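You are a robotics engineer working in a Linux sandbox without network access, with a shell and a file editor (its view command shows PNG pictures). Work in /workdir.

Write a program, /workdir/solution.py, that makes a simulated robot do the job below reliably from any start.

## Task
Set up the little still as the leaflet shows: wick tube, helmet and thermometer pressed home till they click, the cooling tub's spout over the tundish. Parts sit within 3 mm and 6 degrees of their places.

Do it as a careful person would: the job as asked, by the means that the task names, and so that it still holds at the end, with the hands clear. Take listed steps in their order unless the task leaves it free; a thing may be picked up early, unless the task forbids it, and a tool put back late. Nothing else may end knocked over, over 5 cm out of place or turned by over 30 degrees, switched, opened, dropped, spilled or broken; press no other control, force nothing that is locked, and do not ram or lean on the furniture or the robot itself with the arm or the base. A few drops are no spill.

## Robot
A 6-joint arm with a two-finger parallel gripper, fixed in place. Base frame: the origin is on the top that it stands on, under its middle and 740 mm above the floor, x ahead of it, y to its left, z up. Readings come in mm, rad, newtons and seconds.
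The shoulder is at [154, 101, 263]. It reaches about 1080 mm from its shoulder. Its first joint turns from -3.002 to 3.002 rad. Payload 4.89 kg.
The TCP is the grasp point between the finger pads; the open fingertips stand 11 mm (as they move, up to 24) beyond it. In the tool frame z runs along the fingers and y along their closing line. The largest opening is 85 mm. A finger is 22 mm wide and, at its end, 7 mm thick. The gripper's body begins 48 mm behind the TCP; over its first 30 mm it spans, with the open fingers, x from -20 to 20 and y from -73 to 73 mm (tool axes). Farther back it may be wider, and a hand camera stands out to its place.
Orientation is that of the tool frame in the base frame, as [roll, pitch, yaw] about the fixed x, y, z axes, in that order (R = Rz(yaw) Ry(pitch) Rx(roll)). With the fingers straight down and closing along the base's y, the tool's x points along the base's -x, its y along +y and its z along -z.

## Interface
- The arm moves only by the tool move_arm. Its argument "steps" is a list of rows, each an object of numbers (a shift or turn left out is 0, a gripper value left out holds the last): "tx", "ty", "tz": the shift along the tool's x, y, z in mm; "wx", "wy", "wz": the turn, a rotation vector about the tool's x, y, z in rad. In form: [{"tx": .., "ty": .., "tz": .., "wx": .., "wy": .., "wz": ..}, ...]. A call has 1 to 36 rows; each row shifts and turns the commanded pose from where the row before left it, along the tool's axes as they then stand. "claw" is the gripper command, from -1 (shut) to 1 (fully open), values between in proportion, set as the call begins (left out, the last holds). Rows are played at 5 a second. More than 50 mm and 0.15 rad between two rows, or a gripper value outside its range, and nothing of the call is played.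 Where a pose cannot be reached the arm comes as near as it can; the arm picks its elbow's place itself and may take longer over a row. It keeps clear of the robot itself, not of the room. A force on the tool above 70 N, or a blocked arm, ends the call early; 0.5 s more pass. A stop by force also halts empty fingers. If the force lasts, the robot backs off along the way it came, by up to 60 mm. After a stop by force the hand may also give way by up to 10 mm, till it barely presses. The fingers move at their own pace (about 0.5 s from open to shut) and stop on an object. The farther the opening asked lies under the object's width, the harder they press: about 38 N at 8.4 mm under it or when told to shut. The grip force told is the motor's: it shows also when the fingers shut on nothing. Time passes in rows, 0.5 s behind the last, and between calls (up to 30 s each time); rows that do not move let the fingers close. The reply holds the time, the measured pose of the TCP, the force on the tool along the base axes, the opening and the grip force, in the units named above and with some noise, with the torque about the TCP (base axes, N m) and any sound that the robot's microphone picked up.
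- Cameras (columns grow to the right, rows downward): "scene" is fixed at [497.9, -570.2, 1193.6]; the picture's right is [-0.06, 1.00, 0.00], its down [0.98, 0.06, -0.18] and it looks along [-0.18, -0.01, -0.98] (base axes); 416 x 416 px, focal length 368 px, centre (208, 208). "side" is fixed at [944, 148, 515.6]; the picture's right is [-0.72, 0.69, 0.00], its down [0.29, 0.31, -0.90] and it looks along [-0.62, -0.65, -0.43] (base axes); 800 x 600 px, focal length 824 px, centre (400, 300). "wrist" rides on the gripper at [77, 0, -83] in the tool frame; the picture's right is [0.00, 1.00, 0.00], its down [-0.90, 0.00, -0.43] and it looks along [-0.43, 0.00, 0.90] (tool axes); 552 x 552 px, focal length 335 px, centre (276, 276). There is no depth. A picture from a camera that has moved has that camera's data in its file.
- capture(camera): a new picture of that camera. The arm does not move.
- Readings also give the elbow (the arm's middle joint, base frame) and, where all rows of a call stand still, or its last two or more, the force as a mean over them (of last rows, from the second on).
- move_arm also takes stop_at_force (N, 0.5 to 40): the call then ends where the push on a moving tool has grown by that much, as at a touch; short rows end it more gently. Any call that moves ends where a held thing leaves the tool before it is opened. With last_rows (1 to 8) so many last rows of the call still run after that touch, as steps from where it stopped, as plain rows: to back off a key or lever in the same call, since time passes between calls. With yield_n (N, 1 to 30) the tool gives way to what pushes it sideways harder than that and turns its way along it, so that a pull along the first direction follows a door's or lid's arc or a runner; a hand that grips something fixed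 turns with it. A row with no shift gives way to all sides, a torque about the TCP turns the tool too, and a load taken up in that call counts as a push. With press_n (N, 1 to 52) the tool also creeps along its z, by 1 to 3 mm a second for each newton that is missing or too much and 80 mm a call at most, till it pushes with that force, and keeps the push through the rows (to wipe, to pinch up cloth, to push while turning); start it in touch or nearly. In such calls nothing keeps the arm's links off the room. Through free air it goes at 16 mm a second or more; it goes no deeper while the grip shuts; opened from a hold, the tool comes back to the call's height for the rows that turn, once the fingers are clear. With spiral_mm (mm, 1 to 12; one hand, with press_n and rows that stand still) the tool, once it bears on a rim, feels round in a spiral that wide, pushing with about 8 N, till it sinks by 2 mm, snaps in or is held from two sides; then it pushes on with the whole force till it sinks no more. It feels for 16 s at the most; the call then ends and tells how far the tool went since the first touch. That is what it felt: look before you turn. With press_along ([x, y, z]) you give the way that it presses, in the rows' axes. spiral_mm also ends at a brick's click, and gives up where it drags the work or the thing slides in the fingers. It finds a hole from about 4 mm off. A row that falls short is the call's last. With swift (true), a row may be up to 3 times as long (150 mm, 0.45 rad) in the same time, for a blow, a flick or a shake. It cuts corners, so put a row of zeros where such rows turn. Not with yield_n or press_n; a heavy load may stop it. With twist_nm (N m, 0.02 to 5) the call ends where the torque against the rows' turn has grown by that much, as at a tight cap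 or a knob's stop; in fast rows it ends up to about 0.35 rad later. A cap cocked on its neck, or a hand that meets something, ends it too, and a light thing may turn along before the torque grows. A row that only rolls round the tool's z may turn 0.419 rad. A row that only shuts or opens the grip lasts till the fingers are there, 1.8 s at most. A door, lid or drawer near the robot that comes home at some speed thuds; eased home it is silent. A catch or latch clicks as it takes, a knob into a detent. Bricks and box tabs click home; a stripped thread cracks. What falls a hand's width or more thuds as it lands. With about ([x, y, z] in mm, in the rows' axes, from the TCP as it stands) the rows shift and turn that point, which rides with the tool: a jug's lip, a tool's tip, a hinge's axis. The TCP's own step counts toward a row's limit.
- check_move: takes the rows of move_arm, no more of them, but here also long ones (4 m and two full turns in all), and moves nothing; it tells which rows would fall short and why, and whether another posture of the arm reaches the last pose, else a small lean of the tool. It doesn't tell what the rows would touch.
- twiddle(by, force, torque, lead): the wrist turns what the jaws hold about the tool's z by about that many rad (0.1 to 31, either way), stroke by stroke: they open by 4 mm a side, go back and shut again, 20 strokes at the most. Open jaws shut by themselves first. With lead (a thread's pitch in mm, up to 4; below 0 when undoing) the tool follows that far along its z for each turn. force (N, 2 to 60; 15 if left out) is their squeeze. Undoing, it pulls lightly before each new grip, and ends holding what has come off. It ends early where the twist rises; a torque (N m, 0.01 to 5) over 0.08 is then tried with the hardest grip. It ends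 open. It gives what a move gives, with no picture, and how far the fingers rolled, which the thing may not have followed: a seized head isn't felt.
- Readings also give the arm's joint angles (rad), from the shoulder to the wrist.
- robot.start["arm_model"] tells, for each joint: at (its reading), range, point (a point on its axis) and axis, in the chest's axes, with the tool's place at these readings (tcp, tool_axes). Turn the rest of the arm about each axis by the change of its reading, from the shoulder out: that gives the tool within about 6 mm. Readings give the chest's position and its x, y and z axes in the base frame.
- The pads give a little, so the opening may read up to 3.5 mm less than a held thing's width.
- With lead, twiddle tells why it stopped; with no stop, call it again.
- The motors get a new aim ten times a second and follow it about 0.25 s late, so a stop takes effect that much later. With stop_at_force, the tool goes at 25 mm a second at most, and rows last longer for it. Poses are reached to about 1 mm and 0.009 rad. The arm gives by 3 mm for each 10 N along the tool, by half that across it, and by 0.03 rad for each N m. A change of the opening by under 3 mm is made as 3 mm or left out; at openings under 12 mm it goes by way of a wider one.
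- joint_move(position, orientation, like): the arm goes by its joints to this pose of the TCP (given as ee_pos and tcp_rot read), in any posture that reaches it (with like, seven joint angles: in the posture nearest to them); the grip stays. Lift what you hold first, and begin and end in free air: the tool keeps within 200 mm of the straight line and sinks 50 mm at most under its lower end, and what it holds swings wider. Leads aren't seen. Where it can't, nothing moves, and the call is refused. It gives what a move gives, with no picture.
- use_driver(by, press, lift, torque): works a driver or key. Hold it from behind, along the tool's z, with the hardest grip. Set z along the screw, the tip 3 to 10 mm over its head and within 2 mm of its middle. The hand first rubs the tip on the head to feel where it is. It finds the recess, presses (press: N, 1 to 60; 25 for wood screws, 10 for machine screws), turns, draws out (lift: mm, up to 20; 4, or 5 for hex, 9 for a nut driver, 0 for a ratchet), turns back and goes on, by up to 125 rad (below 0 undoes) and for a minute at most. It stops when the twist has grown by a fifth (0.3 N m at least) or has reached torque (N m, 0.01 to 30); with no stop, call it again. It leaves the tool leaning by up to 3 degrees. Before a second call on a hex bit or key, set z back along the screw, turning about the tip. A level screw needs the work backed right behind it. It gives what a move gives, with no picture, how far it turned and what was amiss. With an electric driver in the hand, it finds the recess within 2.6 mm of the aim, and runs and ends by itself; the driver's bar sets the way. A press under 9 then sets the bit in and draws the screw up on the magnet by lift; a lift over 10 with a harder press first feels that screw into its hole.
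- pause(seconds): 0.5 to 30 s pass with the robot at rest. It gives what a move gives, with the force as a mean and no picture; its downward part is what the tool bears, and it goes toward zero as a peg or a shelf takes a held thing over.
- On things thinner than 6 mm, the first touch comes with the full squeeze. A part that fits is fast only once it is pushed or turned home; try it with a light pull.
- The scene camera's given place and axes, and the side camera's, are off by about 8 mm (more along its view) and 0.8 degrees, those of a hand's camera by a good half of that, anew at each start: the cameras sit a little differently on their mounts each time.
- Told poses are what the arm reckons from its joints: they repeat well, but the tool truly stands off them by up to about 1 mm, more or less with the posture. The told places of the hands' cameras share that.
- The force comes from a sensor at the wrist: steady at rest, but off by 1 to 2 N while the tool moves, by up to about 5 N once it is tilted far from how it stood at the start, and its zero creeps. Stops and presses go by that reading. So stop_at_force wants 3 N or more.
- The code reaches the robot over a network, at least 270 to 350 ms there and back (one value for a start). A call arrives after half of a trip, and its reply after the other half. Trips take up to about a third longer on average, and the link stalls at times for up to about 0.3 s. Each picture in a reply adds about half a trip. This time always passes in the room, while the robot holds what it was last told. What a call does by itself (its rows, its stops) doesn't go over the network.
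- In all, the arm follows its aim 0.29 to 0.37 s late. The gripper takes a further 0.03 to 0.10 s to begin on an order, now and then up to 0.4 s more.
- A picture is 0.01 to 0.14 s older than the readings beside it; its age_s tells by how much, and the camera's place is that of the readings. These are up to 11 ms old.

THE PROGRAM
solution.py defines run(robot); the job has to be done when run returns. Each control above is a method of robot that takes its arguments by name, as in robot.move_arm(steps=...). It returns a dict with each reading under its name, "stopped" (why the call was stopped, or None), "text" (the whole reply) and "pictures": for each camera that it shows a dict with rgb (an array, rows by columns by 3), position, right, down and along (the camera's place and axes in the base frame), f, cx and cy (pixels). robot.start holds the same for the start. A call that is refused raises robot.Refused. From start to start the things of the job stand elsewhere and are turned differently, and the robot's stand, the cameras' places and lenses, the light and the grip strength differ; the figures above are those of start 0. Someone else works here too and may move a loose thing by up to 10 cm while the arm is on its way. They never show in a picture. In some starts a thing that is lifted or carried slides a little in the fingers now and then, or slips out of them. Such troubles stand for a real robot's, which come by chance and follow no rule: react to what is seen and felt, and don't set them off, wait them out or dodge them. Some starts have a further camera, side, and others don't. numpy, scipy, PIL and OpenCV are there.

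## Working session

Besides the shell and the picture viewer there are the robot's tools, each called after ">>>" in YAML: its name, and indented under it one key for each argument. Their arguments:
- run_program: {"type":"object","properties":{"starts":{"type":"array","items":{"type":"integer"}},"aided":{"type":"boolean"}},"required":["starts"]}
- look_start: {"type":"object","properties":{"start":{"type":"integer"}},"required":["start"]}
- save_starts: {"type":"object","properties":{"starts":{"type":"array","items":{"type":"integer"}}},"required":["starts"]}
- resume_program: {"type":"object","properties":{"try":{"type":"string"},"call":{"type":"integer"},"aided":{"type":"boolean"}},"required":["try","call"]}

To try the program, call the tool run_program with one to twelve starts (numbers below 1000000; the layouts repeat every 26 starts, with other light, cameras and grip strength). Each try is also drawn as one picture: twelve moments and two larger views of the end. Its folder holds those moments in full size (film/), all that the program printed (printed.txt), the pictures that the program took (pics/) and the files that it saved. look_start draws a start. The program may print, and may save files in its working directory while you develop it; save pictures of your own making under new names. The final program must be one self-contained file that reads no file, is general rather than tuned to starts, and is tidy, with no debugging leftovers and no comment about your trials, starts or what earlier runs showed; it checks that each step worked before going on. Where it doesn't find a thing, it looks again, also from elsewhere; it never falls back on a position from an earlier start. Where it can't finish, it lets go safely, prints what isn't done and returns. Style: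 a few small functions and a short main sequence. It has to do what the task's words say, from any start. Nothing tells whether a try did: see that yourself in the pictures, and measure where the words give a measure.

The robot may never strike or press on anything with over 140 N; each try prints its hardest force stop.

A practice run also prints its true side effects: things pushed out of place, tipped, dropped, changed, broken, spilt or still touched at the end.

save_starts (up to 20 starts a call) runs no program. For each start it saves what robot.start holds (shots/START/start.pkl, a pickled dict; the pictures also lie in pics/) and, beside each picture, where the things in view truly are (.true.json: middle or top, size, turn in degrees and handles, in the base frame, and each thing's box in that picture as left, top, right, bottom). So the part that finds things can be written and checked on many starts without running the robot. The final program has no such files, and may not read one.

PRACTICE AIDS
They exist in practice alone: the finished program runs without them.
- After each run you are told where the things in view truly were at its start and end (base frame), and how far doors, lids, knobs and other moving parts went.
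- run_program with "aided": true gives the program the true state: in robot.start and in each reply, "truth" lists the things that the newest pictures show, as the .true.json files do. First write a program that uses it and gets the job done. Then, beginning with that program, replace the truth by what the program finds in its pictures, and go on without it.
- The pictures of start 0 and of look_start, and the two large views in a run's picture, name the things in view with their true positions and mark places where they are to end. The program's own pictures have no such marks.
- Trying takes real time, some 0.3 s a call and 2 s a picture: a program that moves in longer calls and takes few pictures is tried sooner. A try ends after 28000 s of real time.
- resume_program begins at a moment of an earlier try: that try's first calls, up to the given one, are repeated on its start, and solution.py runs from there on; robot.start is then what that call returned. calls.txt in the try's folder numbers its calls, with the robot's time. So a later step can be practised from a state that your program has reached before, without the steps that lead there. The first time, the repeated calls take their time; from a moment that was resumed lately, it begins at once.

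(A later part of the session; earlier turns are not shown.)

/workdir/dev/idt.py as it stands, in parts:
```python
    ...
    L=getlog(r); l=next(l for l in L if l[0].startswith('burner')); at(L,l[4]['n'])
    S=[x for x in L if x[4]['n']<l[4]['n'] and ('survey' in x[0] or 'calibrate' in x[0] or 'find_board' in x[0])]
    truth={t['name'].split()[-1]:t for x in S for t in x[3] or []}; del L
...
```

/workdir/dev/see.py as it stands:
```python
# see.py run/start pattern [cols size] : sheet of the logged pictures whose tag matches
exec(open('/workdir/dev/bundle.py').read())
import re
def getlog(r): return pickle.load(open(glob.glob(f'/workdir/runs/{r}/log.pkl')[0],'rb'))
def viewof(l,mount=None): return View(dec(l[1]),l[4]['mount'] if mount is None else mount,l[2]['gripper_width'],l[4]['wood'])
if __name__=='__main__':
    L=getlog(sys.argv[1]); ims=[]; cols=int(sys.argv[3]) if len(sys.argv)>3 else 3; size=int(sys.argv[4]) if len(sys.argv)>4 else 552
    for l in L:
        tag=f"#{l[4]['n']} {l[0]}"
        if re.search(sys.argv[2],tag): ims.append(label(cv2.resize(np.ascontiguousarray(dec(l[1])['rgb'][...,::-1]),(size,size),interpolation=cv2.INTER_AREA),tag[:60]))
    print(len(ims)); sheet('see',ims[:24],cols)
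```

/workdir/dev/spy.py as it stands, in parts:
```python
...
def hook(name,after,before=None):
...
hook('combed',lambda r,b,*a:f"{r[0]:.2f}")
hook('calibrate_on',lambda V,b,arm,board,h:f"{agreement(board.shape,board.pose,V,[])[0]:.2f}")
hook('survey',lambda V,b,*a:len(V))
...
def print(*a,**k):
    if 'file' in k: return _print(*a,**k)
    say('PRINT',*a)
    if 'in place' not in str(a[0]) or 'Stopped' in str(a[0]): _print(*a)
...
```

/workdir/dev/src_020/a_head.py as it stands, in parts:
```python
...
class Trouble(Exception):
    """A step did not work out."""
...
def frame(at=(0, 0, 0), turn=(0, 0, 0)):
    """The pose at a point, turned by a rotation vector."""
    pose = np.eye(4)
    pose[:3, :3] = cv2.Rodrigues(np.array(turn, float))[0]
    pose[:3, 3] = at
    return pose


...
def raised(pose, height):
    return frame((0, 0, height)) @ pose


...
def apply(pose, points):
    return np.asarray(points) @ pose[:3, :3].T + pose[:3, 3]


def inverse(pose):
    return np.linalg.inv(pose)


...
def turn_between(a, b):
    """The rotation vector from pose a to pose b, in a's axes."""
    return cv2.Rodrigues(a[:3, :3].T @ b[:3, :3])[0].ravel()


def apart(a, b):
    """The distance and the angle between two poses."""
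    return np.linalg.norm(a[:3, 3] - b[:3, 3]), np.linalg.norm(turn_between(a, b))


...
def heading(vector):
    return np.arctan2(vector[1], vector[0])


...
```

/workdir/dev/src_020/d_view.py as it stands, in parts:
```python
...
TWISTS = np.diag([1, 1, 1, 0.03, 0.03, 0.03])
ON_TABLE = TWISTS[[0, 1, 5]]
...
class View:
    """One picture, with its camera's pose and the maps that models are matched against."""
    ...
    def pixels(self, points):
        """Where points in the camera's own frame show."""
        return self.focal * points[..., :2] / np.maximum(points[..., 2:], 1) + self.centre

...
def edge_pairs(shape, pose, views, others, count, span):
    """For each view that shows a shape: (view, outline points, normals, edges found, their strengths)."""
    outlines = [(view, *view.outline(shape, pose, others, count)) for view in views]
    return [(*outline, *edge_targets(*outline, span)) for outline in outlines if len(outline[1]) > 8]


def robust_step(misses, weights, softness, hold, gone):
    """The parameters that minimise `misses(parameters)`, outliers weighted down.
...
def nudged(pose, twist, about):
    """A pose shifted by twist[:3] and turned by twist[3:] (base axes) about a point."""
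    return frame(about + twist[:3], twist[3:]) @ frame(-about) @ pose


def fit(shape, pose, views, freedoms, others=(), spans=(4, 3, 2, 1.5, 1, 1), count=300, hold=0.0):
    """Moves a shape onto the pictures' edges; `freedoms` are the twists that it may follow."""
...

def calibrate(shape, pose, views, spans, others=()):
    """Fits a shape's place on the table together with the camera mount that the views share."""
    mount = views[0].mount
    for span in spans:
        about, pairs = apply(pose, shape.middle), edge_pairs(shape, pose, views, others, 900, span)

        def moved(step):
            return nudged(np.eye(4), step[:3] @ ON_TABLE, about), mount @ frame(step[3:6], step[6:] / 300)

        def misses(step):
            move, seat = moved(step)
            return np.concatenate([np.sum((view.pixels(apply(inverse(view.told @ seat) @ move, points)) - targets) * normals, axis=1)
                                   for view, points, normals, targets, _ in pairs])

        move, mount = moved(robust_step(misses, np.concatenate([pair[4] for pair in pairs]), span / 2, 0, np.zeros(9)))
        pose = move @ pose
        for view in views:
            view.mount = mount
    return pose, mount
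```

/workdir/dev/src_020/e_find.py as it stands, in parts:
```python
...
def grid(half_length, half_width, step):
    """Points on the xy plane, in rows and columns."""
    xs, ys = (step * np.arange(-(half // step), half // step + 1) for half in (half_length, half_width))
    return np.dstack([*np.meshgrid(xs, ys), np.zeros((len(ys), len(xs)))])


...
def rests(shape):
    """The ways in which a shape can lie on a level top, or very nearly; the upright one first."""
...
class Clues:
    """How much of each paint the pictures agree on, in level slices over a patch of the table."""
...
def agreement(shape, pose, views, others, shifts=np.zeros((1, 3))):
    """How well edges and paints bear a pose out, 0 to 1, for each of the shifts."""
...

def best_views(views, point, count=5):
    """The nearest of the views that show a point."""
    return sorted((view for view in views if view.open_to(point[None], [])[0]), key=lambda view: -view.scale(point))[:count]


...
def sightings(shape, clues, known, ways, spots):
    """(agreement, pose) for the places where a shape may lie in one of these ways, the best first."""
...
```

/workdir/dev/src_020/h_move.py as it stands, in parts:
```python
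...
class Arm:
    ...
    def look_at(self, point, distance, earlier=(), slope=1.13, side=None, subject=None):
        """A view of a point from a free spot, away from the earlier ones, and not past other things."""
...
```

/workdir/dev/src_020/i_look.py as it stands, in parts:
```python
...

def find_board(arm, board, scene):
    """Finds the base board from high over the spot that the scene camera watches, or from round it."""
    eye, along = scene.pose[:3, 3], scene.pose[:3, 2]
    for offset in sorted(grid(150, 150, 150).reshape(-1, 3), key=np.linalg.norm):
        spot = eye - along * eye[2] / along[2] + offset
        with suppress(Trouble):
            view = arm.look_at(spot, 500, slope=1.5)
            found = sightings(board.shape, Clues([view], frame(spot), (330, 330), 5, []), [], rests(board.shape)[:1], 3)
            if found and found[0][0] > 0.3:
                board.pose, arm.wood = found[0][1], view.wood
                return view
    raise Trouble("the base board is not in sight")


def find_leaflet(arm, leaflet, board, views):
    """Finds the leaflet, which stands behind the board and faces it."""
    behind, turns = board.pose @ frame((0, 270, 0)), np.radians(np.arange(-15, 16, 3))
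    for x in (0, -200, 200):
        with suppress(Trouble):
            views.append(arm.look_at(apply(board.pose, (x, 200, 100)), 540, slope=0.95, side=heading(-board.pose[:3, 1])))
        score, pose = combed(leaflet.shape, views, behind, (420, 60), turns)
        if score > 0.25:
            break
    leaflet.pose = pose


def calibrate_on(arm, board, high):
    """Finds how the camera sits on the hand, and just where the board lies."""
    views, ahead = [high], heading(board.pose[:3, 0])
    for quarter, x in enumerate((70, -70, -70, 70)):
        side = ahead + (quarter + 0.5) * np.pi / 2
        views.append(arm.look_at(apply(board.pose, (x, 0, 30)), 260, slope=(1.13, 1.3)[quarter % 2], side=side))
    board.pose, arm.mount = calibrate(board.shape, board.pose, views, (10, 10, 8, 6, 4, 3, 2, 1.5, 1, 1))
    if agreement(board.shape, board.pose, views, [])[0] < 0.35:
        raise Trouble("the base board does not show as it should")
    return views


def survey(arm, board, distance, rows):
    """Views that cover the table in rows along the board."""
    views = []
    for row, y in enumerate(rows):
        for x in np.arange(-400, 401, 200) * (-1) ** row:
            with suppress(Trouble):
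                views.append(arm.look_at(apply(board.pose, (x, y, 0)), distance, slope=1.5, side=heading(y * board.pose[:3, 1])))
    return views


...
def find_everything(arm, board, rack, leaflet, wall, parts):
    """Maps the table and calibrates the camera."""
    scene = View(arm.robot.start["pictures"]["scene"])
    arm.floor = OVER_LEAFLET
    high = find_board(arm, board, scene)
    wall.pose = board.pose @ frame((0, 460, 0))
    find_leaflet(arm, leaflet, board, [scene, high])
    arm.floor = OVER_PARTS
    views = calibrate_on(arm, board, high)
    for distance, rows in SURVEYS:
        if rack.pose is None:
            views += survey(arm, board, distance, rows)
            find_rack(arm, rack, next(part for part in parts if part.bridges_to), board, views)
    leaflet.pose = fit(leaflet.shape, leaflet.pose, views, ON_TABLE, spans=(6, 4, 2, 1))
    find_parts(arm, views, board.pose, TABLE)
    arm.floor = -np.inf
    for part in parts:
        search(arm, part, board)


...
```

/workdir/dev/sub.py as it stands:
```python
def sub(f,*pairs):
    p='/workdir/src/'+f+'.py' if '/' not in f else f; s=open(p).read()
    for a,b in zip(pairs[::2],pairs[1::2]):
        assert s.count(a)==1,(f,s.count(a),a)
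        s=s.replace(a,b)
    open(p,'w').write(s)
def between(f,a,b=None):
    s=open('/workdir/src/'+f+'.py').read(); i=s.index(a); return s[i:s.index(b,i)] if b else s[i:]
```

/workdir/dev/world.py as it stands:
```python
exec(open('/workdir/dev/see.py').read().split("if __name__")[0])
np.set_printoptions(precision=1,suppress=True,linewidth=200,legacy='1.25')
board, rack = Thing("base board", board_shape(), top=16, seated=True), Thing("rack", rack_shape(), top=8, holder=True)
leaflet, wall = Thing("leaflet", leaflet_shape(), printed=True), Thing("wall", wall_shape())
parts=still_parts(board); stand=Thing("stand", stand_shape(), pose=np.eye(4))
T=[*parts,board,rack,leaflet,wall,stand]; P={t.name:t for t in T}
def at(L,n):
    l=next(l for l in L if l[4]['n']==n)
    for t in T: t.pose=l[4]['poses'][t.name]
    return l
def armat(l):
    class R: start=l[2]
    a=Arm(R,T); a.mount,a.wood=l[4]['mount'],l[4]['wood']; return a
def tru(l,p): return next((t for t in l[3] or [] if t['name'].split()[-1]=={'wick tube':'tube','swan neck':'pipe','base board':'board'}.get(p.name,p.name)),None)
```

View /workdir/view/see.png

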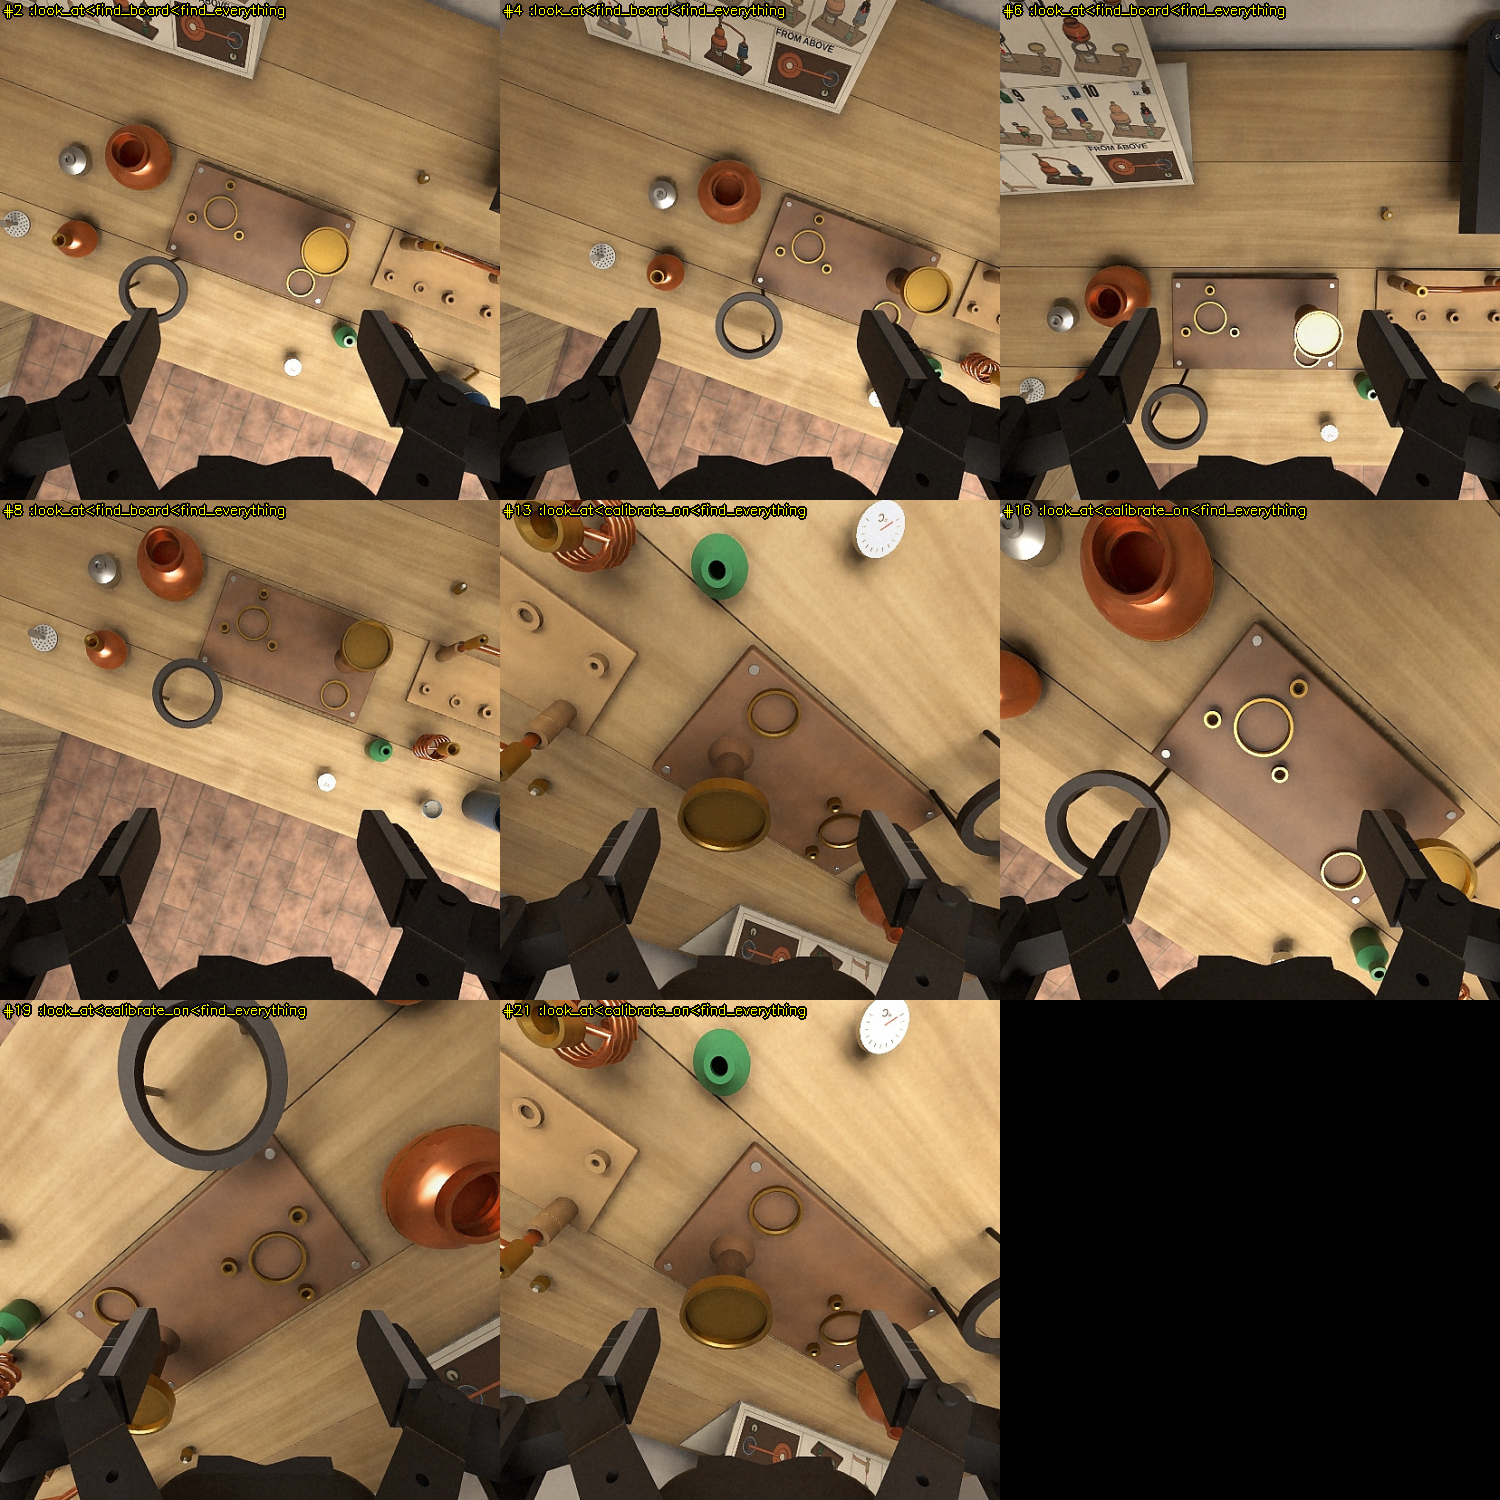

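```bash
cd /workdir && export OMP_NUM_THREADS=1 OPENBLAS_NUM_THREADS=1 && cat > /tmp/t.py <<'E'
exec(open('/workdir/dev/world.py').read())
np.set_printoptions(precision=2)
def rv(m): return np.degrees(turn_between(np.eye(4),m))
for r in sys.argv[1:]:
    L=getlog(r); H=[l for l in L if 'find_board' in l[0]]; C=[l for l in L if 'calibrate' in l[0]]; S=[l for l in L if 'survey<find_every' in l[0]]
    p=next(x for l in L for x in l[3] or [] if 'pipe' in x['name']); print(r,'true board',np.add(p['centre'][:2],(72.8,-306.9)))
    for l in H:
        v=View(dec(l[1]),np.eye(4),85,None); spot=np.array([*np.add(p['centre'][:2],(72.8,-306.9)),0])
        f=sightings(board.shape, Clues([v], frame(spot), (330, 330), 5, []), [], rests(board.shape)[:1], 3); print('  high',v.wood,[(round(s,2),po[:2,3],round(np.degrees(heading(po[:3,0])))) for s,po in f[:2]])
    pose=C[0][4]['poses']['base board']; V=[viewof(l,np.eye(4)) for l in H[-1:]+C]
    for k in range(4):
        pose,m=calibrate(board.shape,pose,V,(10, 10, 8, 6, 4, 3, 2, 1.5, 1, 1)); print('  cal',pose[:2,3],m[:3,3],rv(m),[agreement(board.shape,pose,[v],[])[0].round(2) for v in V])
    V+=[viewof(l,m) for l in S]
    for k in range(2):
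        pose,m=calibrate(board.shape,pose,V,(6, 4, 3, 2, 1.5, 1, 1)); print('  all',pose[:2,3],m[:3,3],rv(m),[agreement(board.shape,pose,[v],[])[0].round(2) for v in V[:5]])
E
python /tmp/t.py 020_start84 019_start1 > /tmp/o1 & python /tmp/t.py 018_start16 019_start17 > /tmp/o2; wait; cat /tmp/o1 /tmp/o2
```

```text
020_start84 true board [ 302.8 -507.9]
  high [170. 136.  91.] [(0.28, array([ 298.42, -499.65]), 85), (0.25, array([ 312.74, -504.14]), 94)]
  high [167. 134.  90.] [(0.3, array([ 310.33, -508.29]), 90), (0.27, array([ 310.98, -502.33]), 86)]
  high [163. 131.  88.] [(0.3, array([ 306.  , -507.03]), 90), (0.26, array([ 299.12, -507.06]), 85)]
  high [172. 139.  94.] [(0.42, array([ 310.4 , -500.56]), 90), (0.3, array([ 314.21, -502.52]), 92)]
  cal [ 303.64 -506.25] [  0.37  -3.35 -10.08] [ 0.34 -0.97  0.66] [0.52, 0.34, 0.57, 0.49, 0.35]
  cal [ 302.32 -506.7 ] [ -3.2   -3.49 -11.03] [ 0.35 -0.26 -0.35] [0.51, 0.49, 0.59, 0.48, 0.49]
  cal [ 302.32 -506.7 ] [ -3.19  -3.5  -11.04] [ 0.35 -0.26 -0.35] [0.51, 0.49, 0.59, 0.48, 0.49]
  cal [ 302.32 -506.7 ] [ -3.19  -3.49 -11.04] [ 0.35 -0.26 -0.35] [0.51, 0.49, 0.59, 0.48, 0.49]
  all [ 302.5 -506.4] [ -3.96  -3.28 -10.71] [ 0.34 -0.14 -0.4 ] [0.51, 0.49, 0.6, 0.48, 0.49]
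  all [ 302.5  -506.41] [ -3.96  -3.28 -10.72] [ 0.34 -0.14 -0.4 ] [0.51, 0.49, 0.6, 0.48, 0.49]
019_start1 true board [ 302.8 -506.9]
  high [146. 120.  89.] [(0.44, array([ 292.32, -505.29]), 90), (0.26, array([ 287.9, -504.7]), 86)]
  cal [ 302.02 -505.84] [-6.22 10.55 11.64] [ 0.49  0.63 -0.79] [0.55, 0.34, 0.62, 0.58, 0.33]
  cal [ 303.78 -506.37] [-3.66  8.3  11.61] [ 0.09 -0.04  0.37] [0.55, 0.54, 0.63, 0.57, 0.55]
  cal [ 303.78 -506.37] [-3.68  8.3  11.6 ] [ 0.09 -0.04  0.37] [0.55, 0.54, 0.63, 0.57, 0.55]
  cal [ 303.78 -506.37] [-3.65  8.31 11.62] [ 0.09 -0.04  0.37] [0.55, 0.53, 0.63, 0.57, 0.55]
  all [ 303.91 -506.3 ] [-3.83  8.25 11.43] [ 0.06 -0.02  0.34] [0.55, 0.53, 0.63, 0.57, 0.55]
  all [ 303.91 -506.3 ] [-3.82  8.25 11.44] [ 0.06 -0.02  0.34] [0.55, 0.53, 0.63, 0.57, 0.55]
018_start16 true board [ 252.8 -557.9]
  high [153. 141. 105.] [(0.49, array([ 261.26, -556.9 ]), 90), (0.34, array([ 255.4 , -557.85]), 86)]
  cal [ 254.73 -556.59] [ 5.89 -0.53 -4.7 ] [ 0.47 -0.25  0.95] [0.54, 0.41, 0.61, 0.61, 0.42]
  cal [ 253.29 -557.03] [ 2.84  0.73 -5.38] [ 0.75  0.35 -0.3 ] [0.54, 0.53, 0.61, 0.61, 0.54]
  cal [ 253.3  -557.03] [ 2.84  0.73 -5.38] [ 0.75  0.35 -0.3 ] [0.54, 0.53, 0.61, 0.61, 0.54]
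  cal [ 253.29 -557.03] [ 2.84  0.73 -5.39] [ 0.75  0.35 -0.3 ] [0.54, 0.53, 0.61, 0.61, 0.54]
  all [ 253.63 -556.92] [ 4.52 -0.01 -5.72] [0.64 0.06 0.19] [0.54, 0.53, 0.61, 0.62, 0.55]
  all [ 253.63 -556.92] [ 4.52 -0.01 -5.72] [0.64 0.06 0.19] [0.54, 0.53, 0.61, 0.62, 0.55]
019_start17 true board [ 300.8 -406.9]
  high [161. 133.  90.] [(0.47, array([ 297.74, -406.15]), 90), (0.3, array([ 292.07, -402.43]), 85)]
  cal [ 300.65 -406.44] [ 1.9   1.83 10.7 ] [ 0.02 -0.11 -0.15] [0.56, 0.56, 0.67, 0.59, 0.57]
  cal [ 300.65 -406.43] [ 1.89  1.83 10.71] [ 0.02 -0.11 -0.15] [0.56, 0.56, 0.67, 0.59, 0.57]
  cal [ 300.65 -406.43] [ 1.89  1.84 10.71] [ 0.02 -0.11 -0.16] [0.56, 0.56, 0.67, 0.59, 0.57]
  cal [ 300.65 -406.43] [ 1.9   1.82 10.71] [ 0.02 -0.12 -0.16] [0.56, 0.56, 0.67, 0.59, 0.57]
  all [ 300.73 -406.46] [ 1.94  2.14 11.04] [ 0.06 -0.1  -0.2 ] [0.56, 0.57, 0.67, 0.6, 0.57]
  all [ 300.73 -406.46] [ 1.94  2.14 11.04] [ 0.06 -0.1  -0.2 ] [0.56, 0.57, 0.67, 0.6, 0.57]
```

```bash
cd /workdir && export OMP_NUM_THREADS=1 OPENBLAS_NUM_THREADS=1 && cat > /tmp/e.py <<'E'
exec(open('/workdir/dev/sub.py').read())
sub('i_look',between('i_look','def find_board','def find_leaflet'),'''def board_in(view, shape, spot):
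    """(agreement, pose) of the base board in a view whose camera may sit higher or lower than told."""
    found = sightings(shape, Clues([view], frame(spot), (330, 330), 5, []), [], rests(shape)[:1], 3)
    poses = [fit(shape, pose, [view], TWISTS[[0, 1, 2, 5]], spans=(8, 6, 4, 3, 2, 1, 1)) for _, pose in found[:4]]
    return max(((agreement(shape, pose, [view], [])[0], raised(pose, -pose[2, 3])) for pose in poses),
               key=lambda sighting: sighting[0], default=(0, None))


def find_board(arm, board, scene):
    """Finds the base board from high over the spot that the scene camera watches, or from round it."""
    eye, along = scene.pose[:3, 3], scene.pose[:3, 2]
    for offset in sorted(grid(150, 150, 150).reshape(-1, 3), key=np.linalg.norm):
        spot = eye - along * eye[2] / along[2] + offset
        with suppress(Trouble):
            view = arm.look_at(spot, 500, slope=1.5)
            score, pose = board_in(view, board.shape, spot)
            if score > 0.38:
                board.pose, arm.wood = pose, view.wood
                return view
    raise Trouble("the base board is not in sight")


''')
E
python /tmp/e.py; cat > dev/cal.py <<'E'
# cal.py runs : board finding + calibration under extra mount errors
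exec(open('/workdir/dev/world.py').read())
np.set_printoptions(precision=1); rng=np.random.default_rng(1)
SP=(14,10,8,6,4,3,2,1.5,1)
for r in sys.argv[1:]:
    L=getlog(r); H=[l for l in L if 'find_board' in l[0]][:1]; C=[l for l in L if 'calibrate' in l[0]]; l=next(l for l in L if l[0].startswith('burner')); B,M=l[4]['poses']['base board'],l[4]['mount']
    V=[viewof(x,M) for x in H+C]; B,M=calibrate(board.shape,B,V,SP*2); cams=[v.pose for v in V]; out=[]
    for k in range(5):
        E=frame(rng.normal(size=3)*(5,5,9),rng.normal(size=3)*0.011)
        for v,c in zip(V,cams): v.told,v.mount=c@inverse(E),np.eye(4)
        s,pose=board_in(V[0],board.shape,B[:3,3]+(40,30,0)); o=f"{s:.2f} a{np.degrees(apart(pose,B)[1]):.0f}"
        for n in range(3):
            pose,m=calibrate(board.shape,pose,V,SP); o+=f" {apart(m,E)[0]:.1f}"
        out.append(o)
    print(r[4:],f"{agreement(board.shape,B,V,[])[0]:.2f} |",' | '.join(out),flush=True)
E
(time python dev/cal.py 020_start84 019_start1 020_start97 020_start101 018_start7 020_start88 > /tmp/o1) 2>&1 | grep real & python dev/cal.py 018_start16 019_start17 020_start86 020_start93 019_start9 020_start92 > /tmp/o2; wait; cat /tmp/o1 /tmp/o2
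```

```text
real	0m49.316s
start84 0.58 | 0.51 a0 0.1 0.0 0.0 | 0.51 a0 0.0 0.0 0.0 | 0.51 a0 0.0 0.0 0.0 | 0.50 a0 0.0 0.0 0.0 | 0.51 a0 17.2 17.5 0.0
start1 0.65 | 0.54 a1 22.9 23.9 23.7 | 0.54 a0 4.7 2.1 0.0 | 0.55 a0 5.7 0.1 0.0 | 0.54 a0 0.0 0.0 0.0 | 0.54 a0 0.1 0.0 0.0
start97 0.67 | 0.61 a0 0.1 0.0 0.0 | 0.61 a0 0.1 0.0 0.0 | 0.62 a1 0.0 0.0 0.0 | 0.62 a1 0.0 0.0 0.0 | 0.62 a0 0.0 0.0 0.0
start101 0.69 | 0.58 a2 1.2 0.0 0.0 | 0.59 a1 0.0 0.0 0.0 | 0.58 a1 0.0 0.0 0.0 | 0.59 a1 0.6 0.0 0.0 | 0.58 a1 0.0 0.0 0.0
start7 0.65 | 0.38 a2 22.6 26.8 24.3 | 0.47 a1 0.0 0.0 0.0 | 0.54 a1 0.0 0.0 0.0 | 0.47 a1 7.9 1.9 0.0 | 0.54 a1 10.5 0.0 0.0
start88 0.65 | 0.53 a1 0.0 0.0 0.0 | 0.53 a0 0.0 0.0 0.0 | 0.53 a0 0.0 0.0 0.0 | 0.54 a0 0.0 0.0 0.0 | 0.53 a1 0.0 0.0 0.0
start16 0.67 | 0.54 a0 0.1 0.0 0.0 | 0.54 a0 0.0 0.0 0.0 | 0.54 a0 0.0 0.0 0.0 | 0.54 a1 0.0 0.0 0.0 | 0.54 a0 12.3 0.0 0.0
start17 0.67 | 0.56 a0 30.3 35.8 36.1 | 0.56 a0 4.9 0.1 0.0 | 0.56 a0 3.4 0.0 0.0 | 0.56 a0 0.0 0.0 0.0 | 0.56 a0 0.1 0.0 0.0
start86 0.67 | 0.57 a0 0.0 0.0 0.0 | 0.56 a0 0.1 0.0 0.0 | 0.57 a1 0.0 0.0 0.0 | 0.57 a1 0.0 0.0 0.0 | 0.57 a0 0.0 0.0 0.0
start93 0.63 | 0.52 a1 0.9 0.0 0.0 | 0.51 a1 0.0 0.0 0.0 | 0.52 a1 0.0 0.0 0.0 | 0.51 a0 8.8 0.0 0.0 | 0.52 a1 0.0 0.0 0.0
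start9 0.66 | 0.57 a1 18.5 33.9 30.0 | 0.60 a0 0.0 0.0 0.0 | 0.60 a1 0.0 0.0 0.0 | 0.60 a0 4.5 13.0 14.4 | 0.60 a1 0.1 0.0 0.0
start92 0.64 | 0.51 a1 0.0 0.0 0.0 | 0.39 a0 0.0 0.0 0.0 | 0.51 a0 0.0 0.0 0.0 | 0.53 a0 0.0 0.0 0.0 | 0.52 a1 0.0 0.0 0.0
```

```bash
cd /workdir && export OMP_NUM_THREADS=1 OPENBLAS_NUM_THREADS=1 && cat > /tmp/e.py <<'E'
exec(open('/workdir/dev/sub.py').read())
sub('d_view',between('d_view','def calibrate'),'''def calibrate(shape, pose, mount, views, spans):
    """Fits a shape's place on the table together with the camera mount that the views share."""
    for span in spans:
        for view in views:
            view.mount = mount
        about, pairs = apply(pose, shape.middle), edge_pairs(shape, pose, views, [], 900, span)

        def moved(step):
            return nudged(np.eye(4), step[:3] @ ON_TABLE, about), mount @ frame(step[3:6], step[6:] / 300)

        def misses(step):
            move, seat = moved(step)
            return np.concatenate([np.sum((view.pixels(apply(inverse(view.told @ seat) @ move, points)) - targets) * normals, axis=1)
                                   for view, points, normals, targets, _ in pairs])

        move, mount = moved(robust_step(misses, np.concatenate([pair[4] for pair in pairs]), span / 2, 0, np.zeros(9)))
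        pose = move @ pose
    return agreement(shape, pose, views, [])[0], pose, mount


''')
sub('i_look',between('i_look','def calibrate_on','def survey'),'''def calibrate_on(arm, board, views, offsets):
    """Finds how the camera sits on the hand, and just where the board lies; the fit starts from each of the offsets."""
    spans = (12, 8, 6, 4, 3, 2, 1.5, 1) * 2
    fits = [calibrate(board.shape, board.pose, arm.mount @ frame(offset), views, spans) for offset in offsets]
    score, board.pose, arm.mount = max(fits, key=lambda result: result[0])
    if score < 0.35:
        raise Trouble("the base board does not show as it should")
    for view in views:
        view.mount = arm.mount


def circle_board(arm, board):
    """Views of the board's ends from four sides."""
    views, ahead = [], heading(board.pose[:3, 0])
    for quarter, x in enumerate((70, -70, -70, 70)):
        side = ahead + (quarter + 0.5) * np.pi / 2
        views.append(arm.look_at(apply(board.pose, (x, 0, 30)), 260, views, slope=(1.13, 1.3)[quarter % 2], side=side))
    return views


''','''    views = calibrate_on(arm, board, high)
''','''    views = [high, *circle_board(arm, board)]
    calibrate_on(arm, board, views, grid(8, 8, 8).reshape(-1, 3))
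''','''            views += survey(arm, board, distance, rows)
''','''            views += survey(arm, board, distance, rows)
            calibrate_on(arm, board, views, np.zeros((1, 3)))
''')
# agreement lives in e_find: move calibrate behind it
s=between('d_view','def calibrate'); sub('d_view',s,''); sub('e_find','def best_views',s+'def best_views')
sub('/workdir/dev/spy.py',"hook('calibrate_on',lambda V,b,arm,board,h:f\"{agreement(board.shape,board.pose,V,[])[0]:.2f}\")","hook('calibrate_on',lambda r,b,arm,board,V,o:f\"{agreement(board.shape,board.pose,V,[])[0]:.2f} {arm.mount[:3,3]} {np.degrees(turn_between(np.eye(4),arm.mount))}\")")
sub('/workdir/dev/idt.py',"'calibrate' in x[0]","'calibrate' in x[0] or 'circle' in x[0]")
sub('/workdir/dev/cal.py',"if 'calibrate' in l[0]]","if 'calibrate' in l[0] or 'circle' in l[0]]","B,M=calibrate(board.shape,B,V,SP*2)","_,B,M=calibrate(board.shape,B,M,V,SP*2)",
'''        for n in range(3):
            pose,m=calibrate(board.shape,pose,V,SP); o+=f" {apart(m,E)[0]:.1f}"
''','''        a=armat(l); a.mount=np.eye(4); board.pose=pose; calibrate_on(a,board,V,grid(8,8,8).reshape(-1,3)); o+=f" {apart(a.mount,E)[0]:.1f}"
''')
E
python /tmp/e.py; (time python dev/cal.py 020_start84 019_start1 020_start97 020_start101 018_start7 020_start88 > /tmp/o1) 2>&1 | grep real & python dev/cal.py 018_start16 019_start17 020_start86 020_start93 019_start9 020_start92 > /tmp/o2; wait; cat /tmp/o1 /tmp/o2
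```

```text
real	0m23.648s
start84 0.58 | 0.51 a0 0.2 | 0.51 a0 0.2 | 0.51 a0 0.2 | 0.50 a0 0.2 | 0.51 a0 0.1
start16 0.67 | 0.54 a0 0.2 | 0.54 a0 0.2 | 0.54 a0 0.2 | 0.54 a1 0.2 | 0.54 a0 0.2
start17 0.67 | 0.56 a0 14.4 | 0.56 a0 0.4 | 0.56 a0 0.1 | 0.56 a0 0.1 | 0.56 a0 0.1
start86 0.67 | 0.57 a0 0.2 | 0.56 a0 0.2 | 0.57 a1 0.2 | 0.57 a1 0.2 | 0.57 a0 0.2
start93 0.63 | 0.52 a1 0.2 | 0.52 a1 0.2 | 0.52 a1 0.2 | 0.52 a1 0.2 | 0.52 a1 0.2Traceback (most recent call last):
  File "/workdir/dev/cal.py", line 12, in <module>
    a=armat(l); a.mount=np.eye(4); board.pose=pose; calibrate_on(a,board,V,grid(8,8,8).reshape(-1,3)); o+=f" {apart(a.mount,E)[0]:.1f}"
                                                    ~~~~~~~~~~~~^^^^^^^^^^^^^^^^^^^^^^^^^^^^^^^^^^^^^
  File "/workdir/src/i_look.py", line 48, in calibrate_on
    raise Trouble("the base board does not show as it should")
Trouble: the base board does not show as it should
```

```bash
cd /workdir && wc -l src/*.py && ls dev runs | head -150
```

```text
   93 src/a_head.py
  139 src/b_model.py
  202 src/c_parts.py
  222 src/d_view.py
  251 src/e_find.py
  107 src/f_arm.py
  236 src/g_plan.py
  156 src/h_move.py
  195 src/i_look.py
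  275 src/j_job.py
 1876 total
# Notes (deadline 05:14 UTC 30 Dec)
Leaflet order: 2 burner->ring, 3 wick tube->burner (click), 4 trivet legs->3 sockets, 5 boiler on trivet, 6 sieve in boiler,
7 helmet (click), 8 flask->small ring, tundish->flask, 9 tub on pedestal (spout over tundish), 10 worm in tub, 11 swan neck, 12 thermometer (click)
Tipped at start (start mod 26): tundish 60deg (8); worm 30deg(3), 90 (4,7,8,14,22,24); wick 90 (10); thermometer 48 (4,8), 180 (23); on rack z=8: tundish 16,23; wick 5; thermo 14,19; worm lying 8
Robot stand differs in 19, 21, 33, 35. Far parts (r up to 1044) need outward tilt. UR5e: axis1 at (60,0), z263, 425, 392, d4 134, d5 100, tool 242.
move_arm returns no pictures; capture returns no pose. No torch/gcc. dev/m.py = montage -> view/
claw is a call argument. Commanded pose persists between calls (after force stop it lies where the tool got). Fingertip beyond TCP: w85:11, 70:16.3, 50:21, 30:23.9, 0:23.9. Table z=0.
Files >40MB get lost on restarts; run pics may vanish too. Truth 'centre' is bbox centre (tub body = centre+17*(-sin yaw,cos yaw); spout along local -y).
Grip widths: burner 44, boiler neck 56, sieve knob 11.7, helmet collar 20, flask 36, tundish 30, worm collar 20.5, thermo 27.5, trivet ring radial 12.8, pipe 8.8
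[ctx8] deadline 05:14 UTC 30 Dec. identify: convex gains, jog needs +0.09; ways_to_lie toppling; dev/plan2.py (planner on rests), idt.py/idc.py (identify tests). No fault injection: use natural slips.
Run 018 (spy, aided flag; 8,5,7,11,16,21,24,13): all complete. src snapshot dev/src_018
Run 019 (1,2,9,17,18,20,25,38,52): all complete; 9 had a 70N force stop; 17 worm 'no free way'; 20 thermometer 3mm off?
[ctx9] started 03:35 29 Dec. dev/table.py '<globs>' = final true offsets table; dev/nb.py neighbour scores (gone <0.02, false >0.08). Adding neighbour check, recentre after ease, limited turn after grip
src_020: neighbour check, take_stock, recentre, detour, collides with fittings, nearer close looks
Run 020 (84,88,93,86,82,101,97,81,92) crashed in spy hook (startup logs usable). Crash output is HUGE: smoke-test one start first.
dev:
b12.pkl
b12b.pkl
b2.py
b3.py
b4.py
b5.py
base0.py
board.pkl
build.sh
bundle.py
cal.pkl
cal.py
ch.py
col.pkl
col1.py
col2.py
col3.py
col4.py
collect.py
drift.py
ev.sh
exp1.py
f1.py
f2.py
f3.py
final.py
geo1.py
geo12.pkl
h1.py
idc.py
idt.py
l1.py
lay.py
lib.py
m.py
m1.py
m2.py
m3.py
m4.py
mem.py
mont.py
nb.py
p1.py
plan1.py
plan2.py
poses.pkl
r1.py
r2.py
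rect.py
resume.py
s1.py
see.py
show1.py
spy.py
src_014
src_017
src_018
src_018pre
src_019
src_020
sub.py
tab.py
table.py
tr.sh
tri.py
v1.py
w1.py
world.py

runs:
003_start27
004_start27
005_start27
006_start12
007_start12
008_start12
009_start56
009_start60
010_start19
010_start21
010_start23
010_start33
010_start35
010_start55
010_start57
010_start59
010_start62
010_start66
010_start68
010_start74
011_start0
011_start12
012_start26
012_start27
012_start32
012_start37
012_start39
012_start41
013_start2
013_start21
013_start32
013_start8
014_start10
014_start23
014_start32
014_start4
014_start41
014_start8
015_start10
015_start23
015_start32
015_start8
016_start32
017_start23
017_start29
017_start4
017_start40
017_start45
017_start48
017_start8
018_start11
018_start13
018_start16
018_start21
018_start24
018_start5
018_start7
018_start8
019_start1
019_start17
019_start18
019_start2
019_start20
019_start25
019_start38
019_start52
019_start9
020_start101
020_start81
020_start82
020_start84
020_start86
020_start88
020_start92
020_start93
020_start97
```

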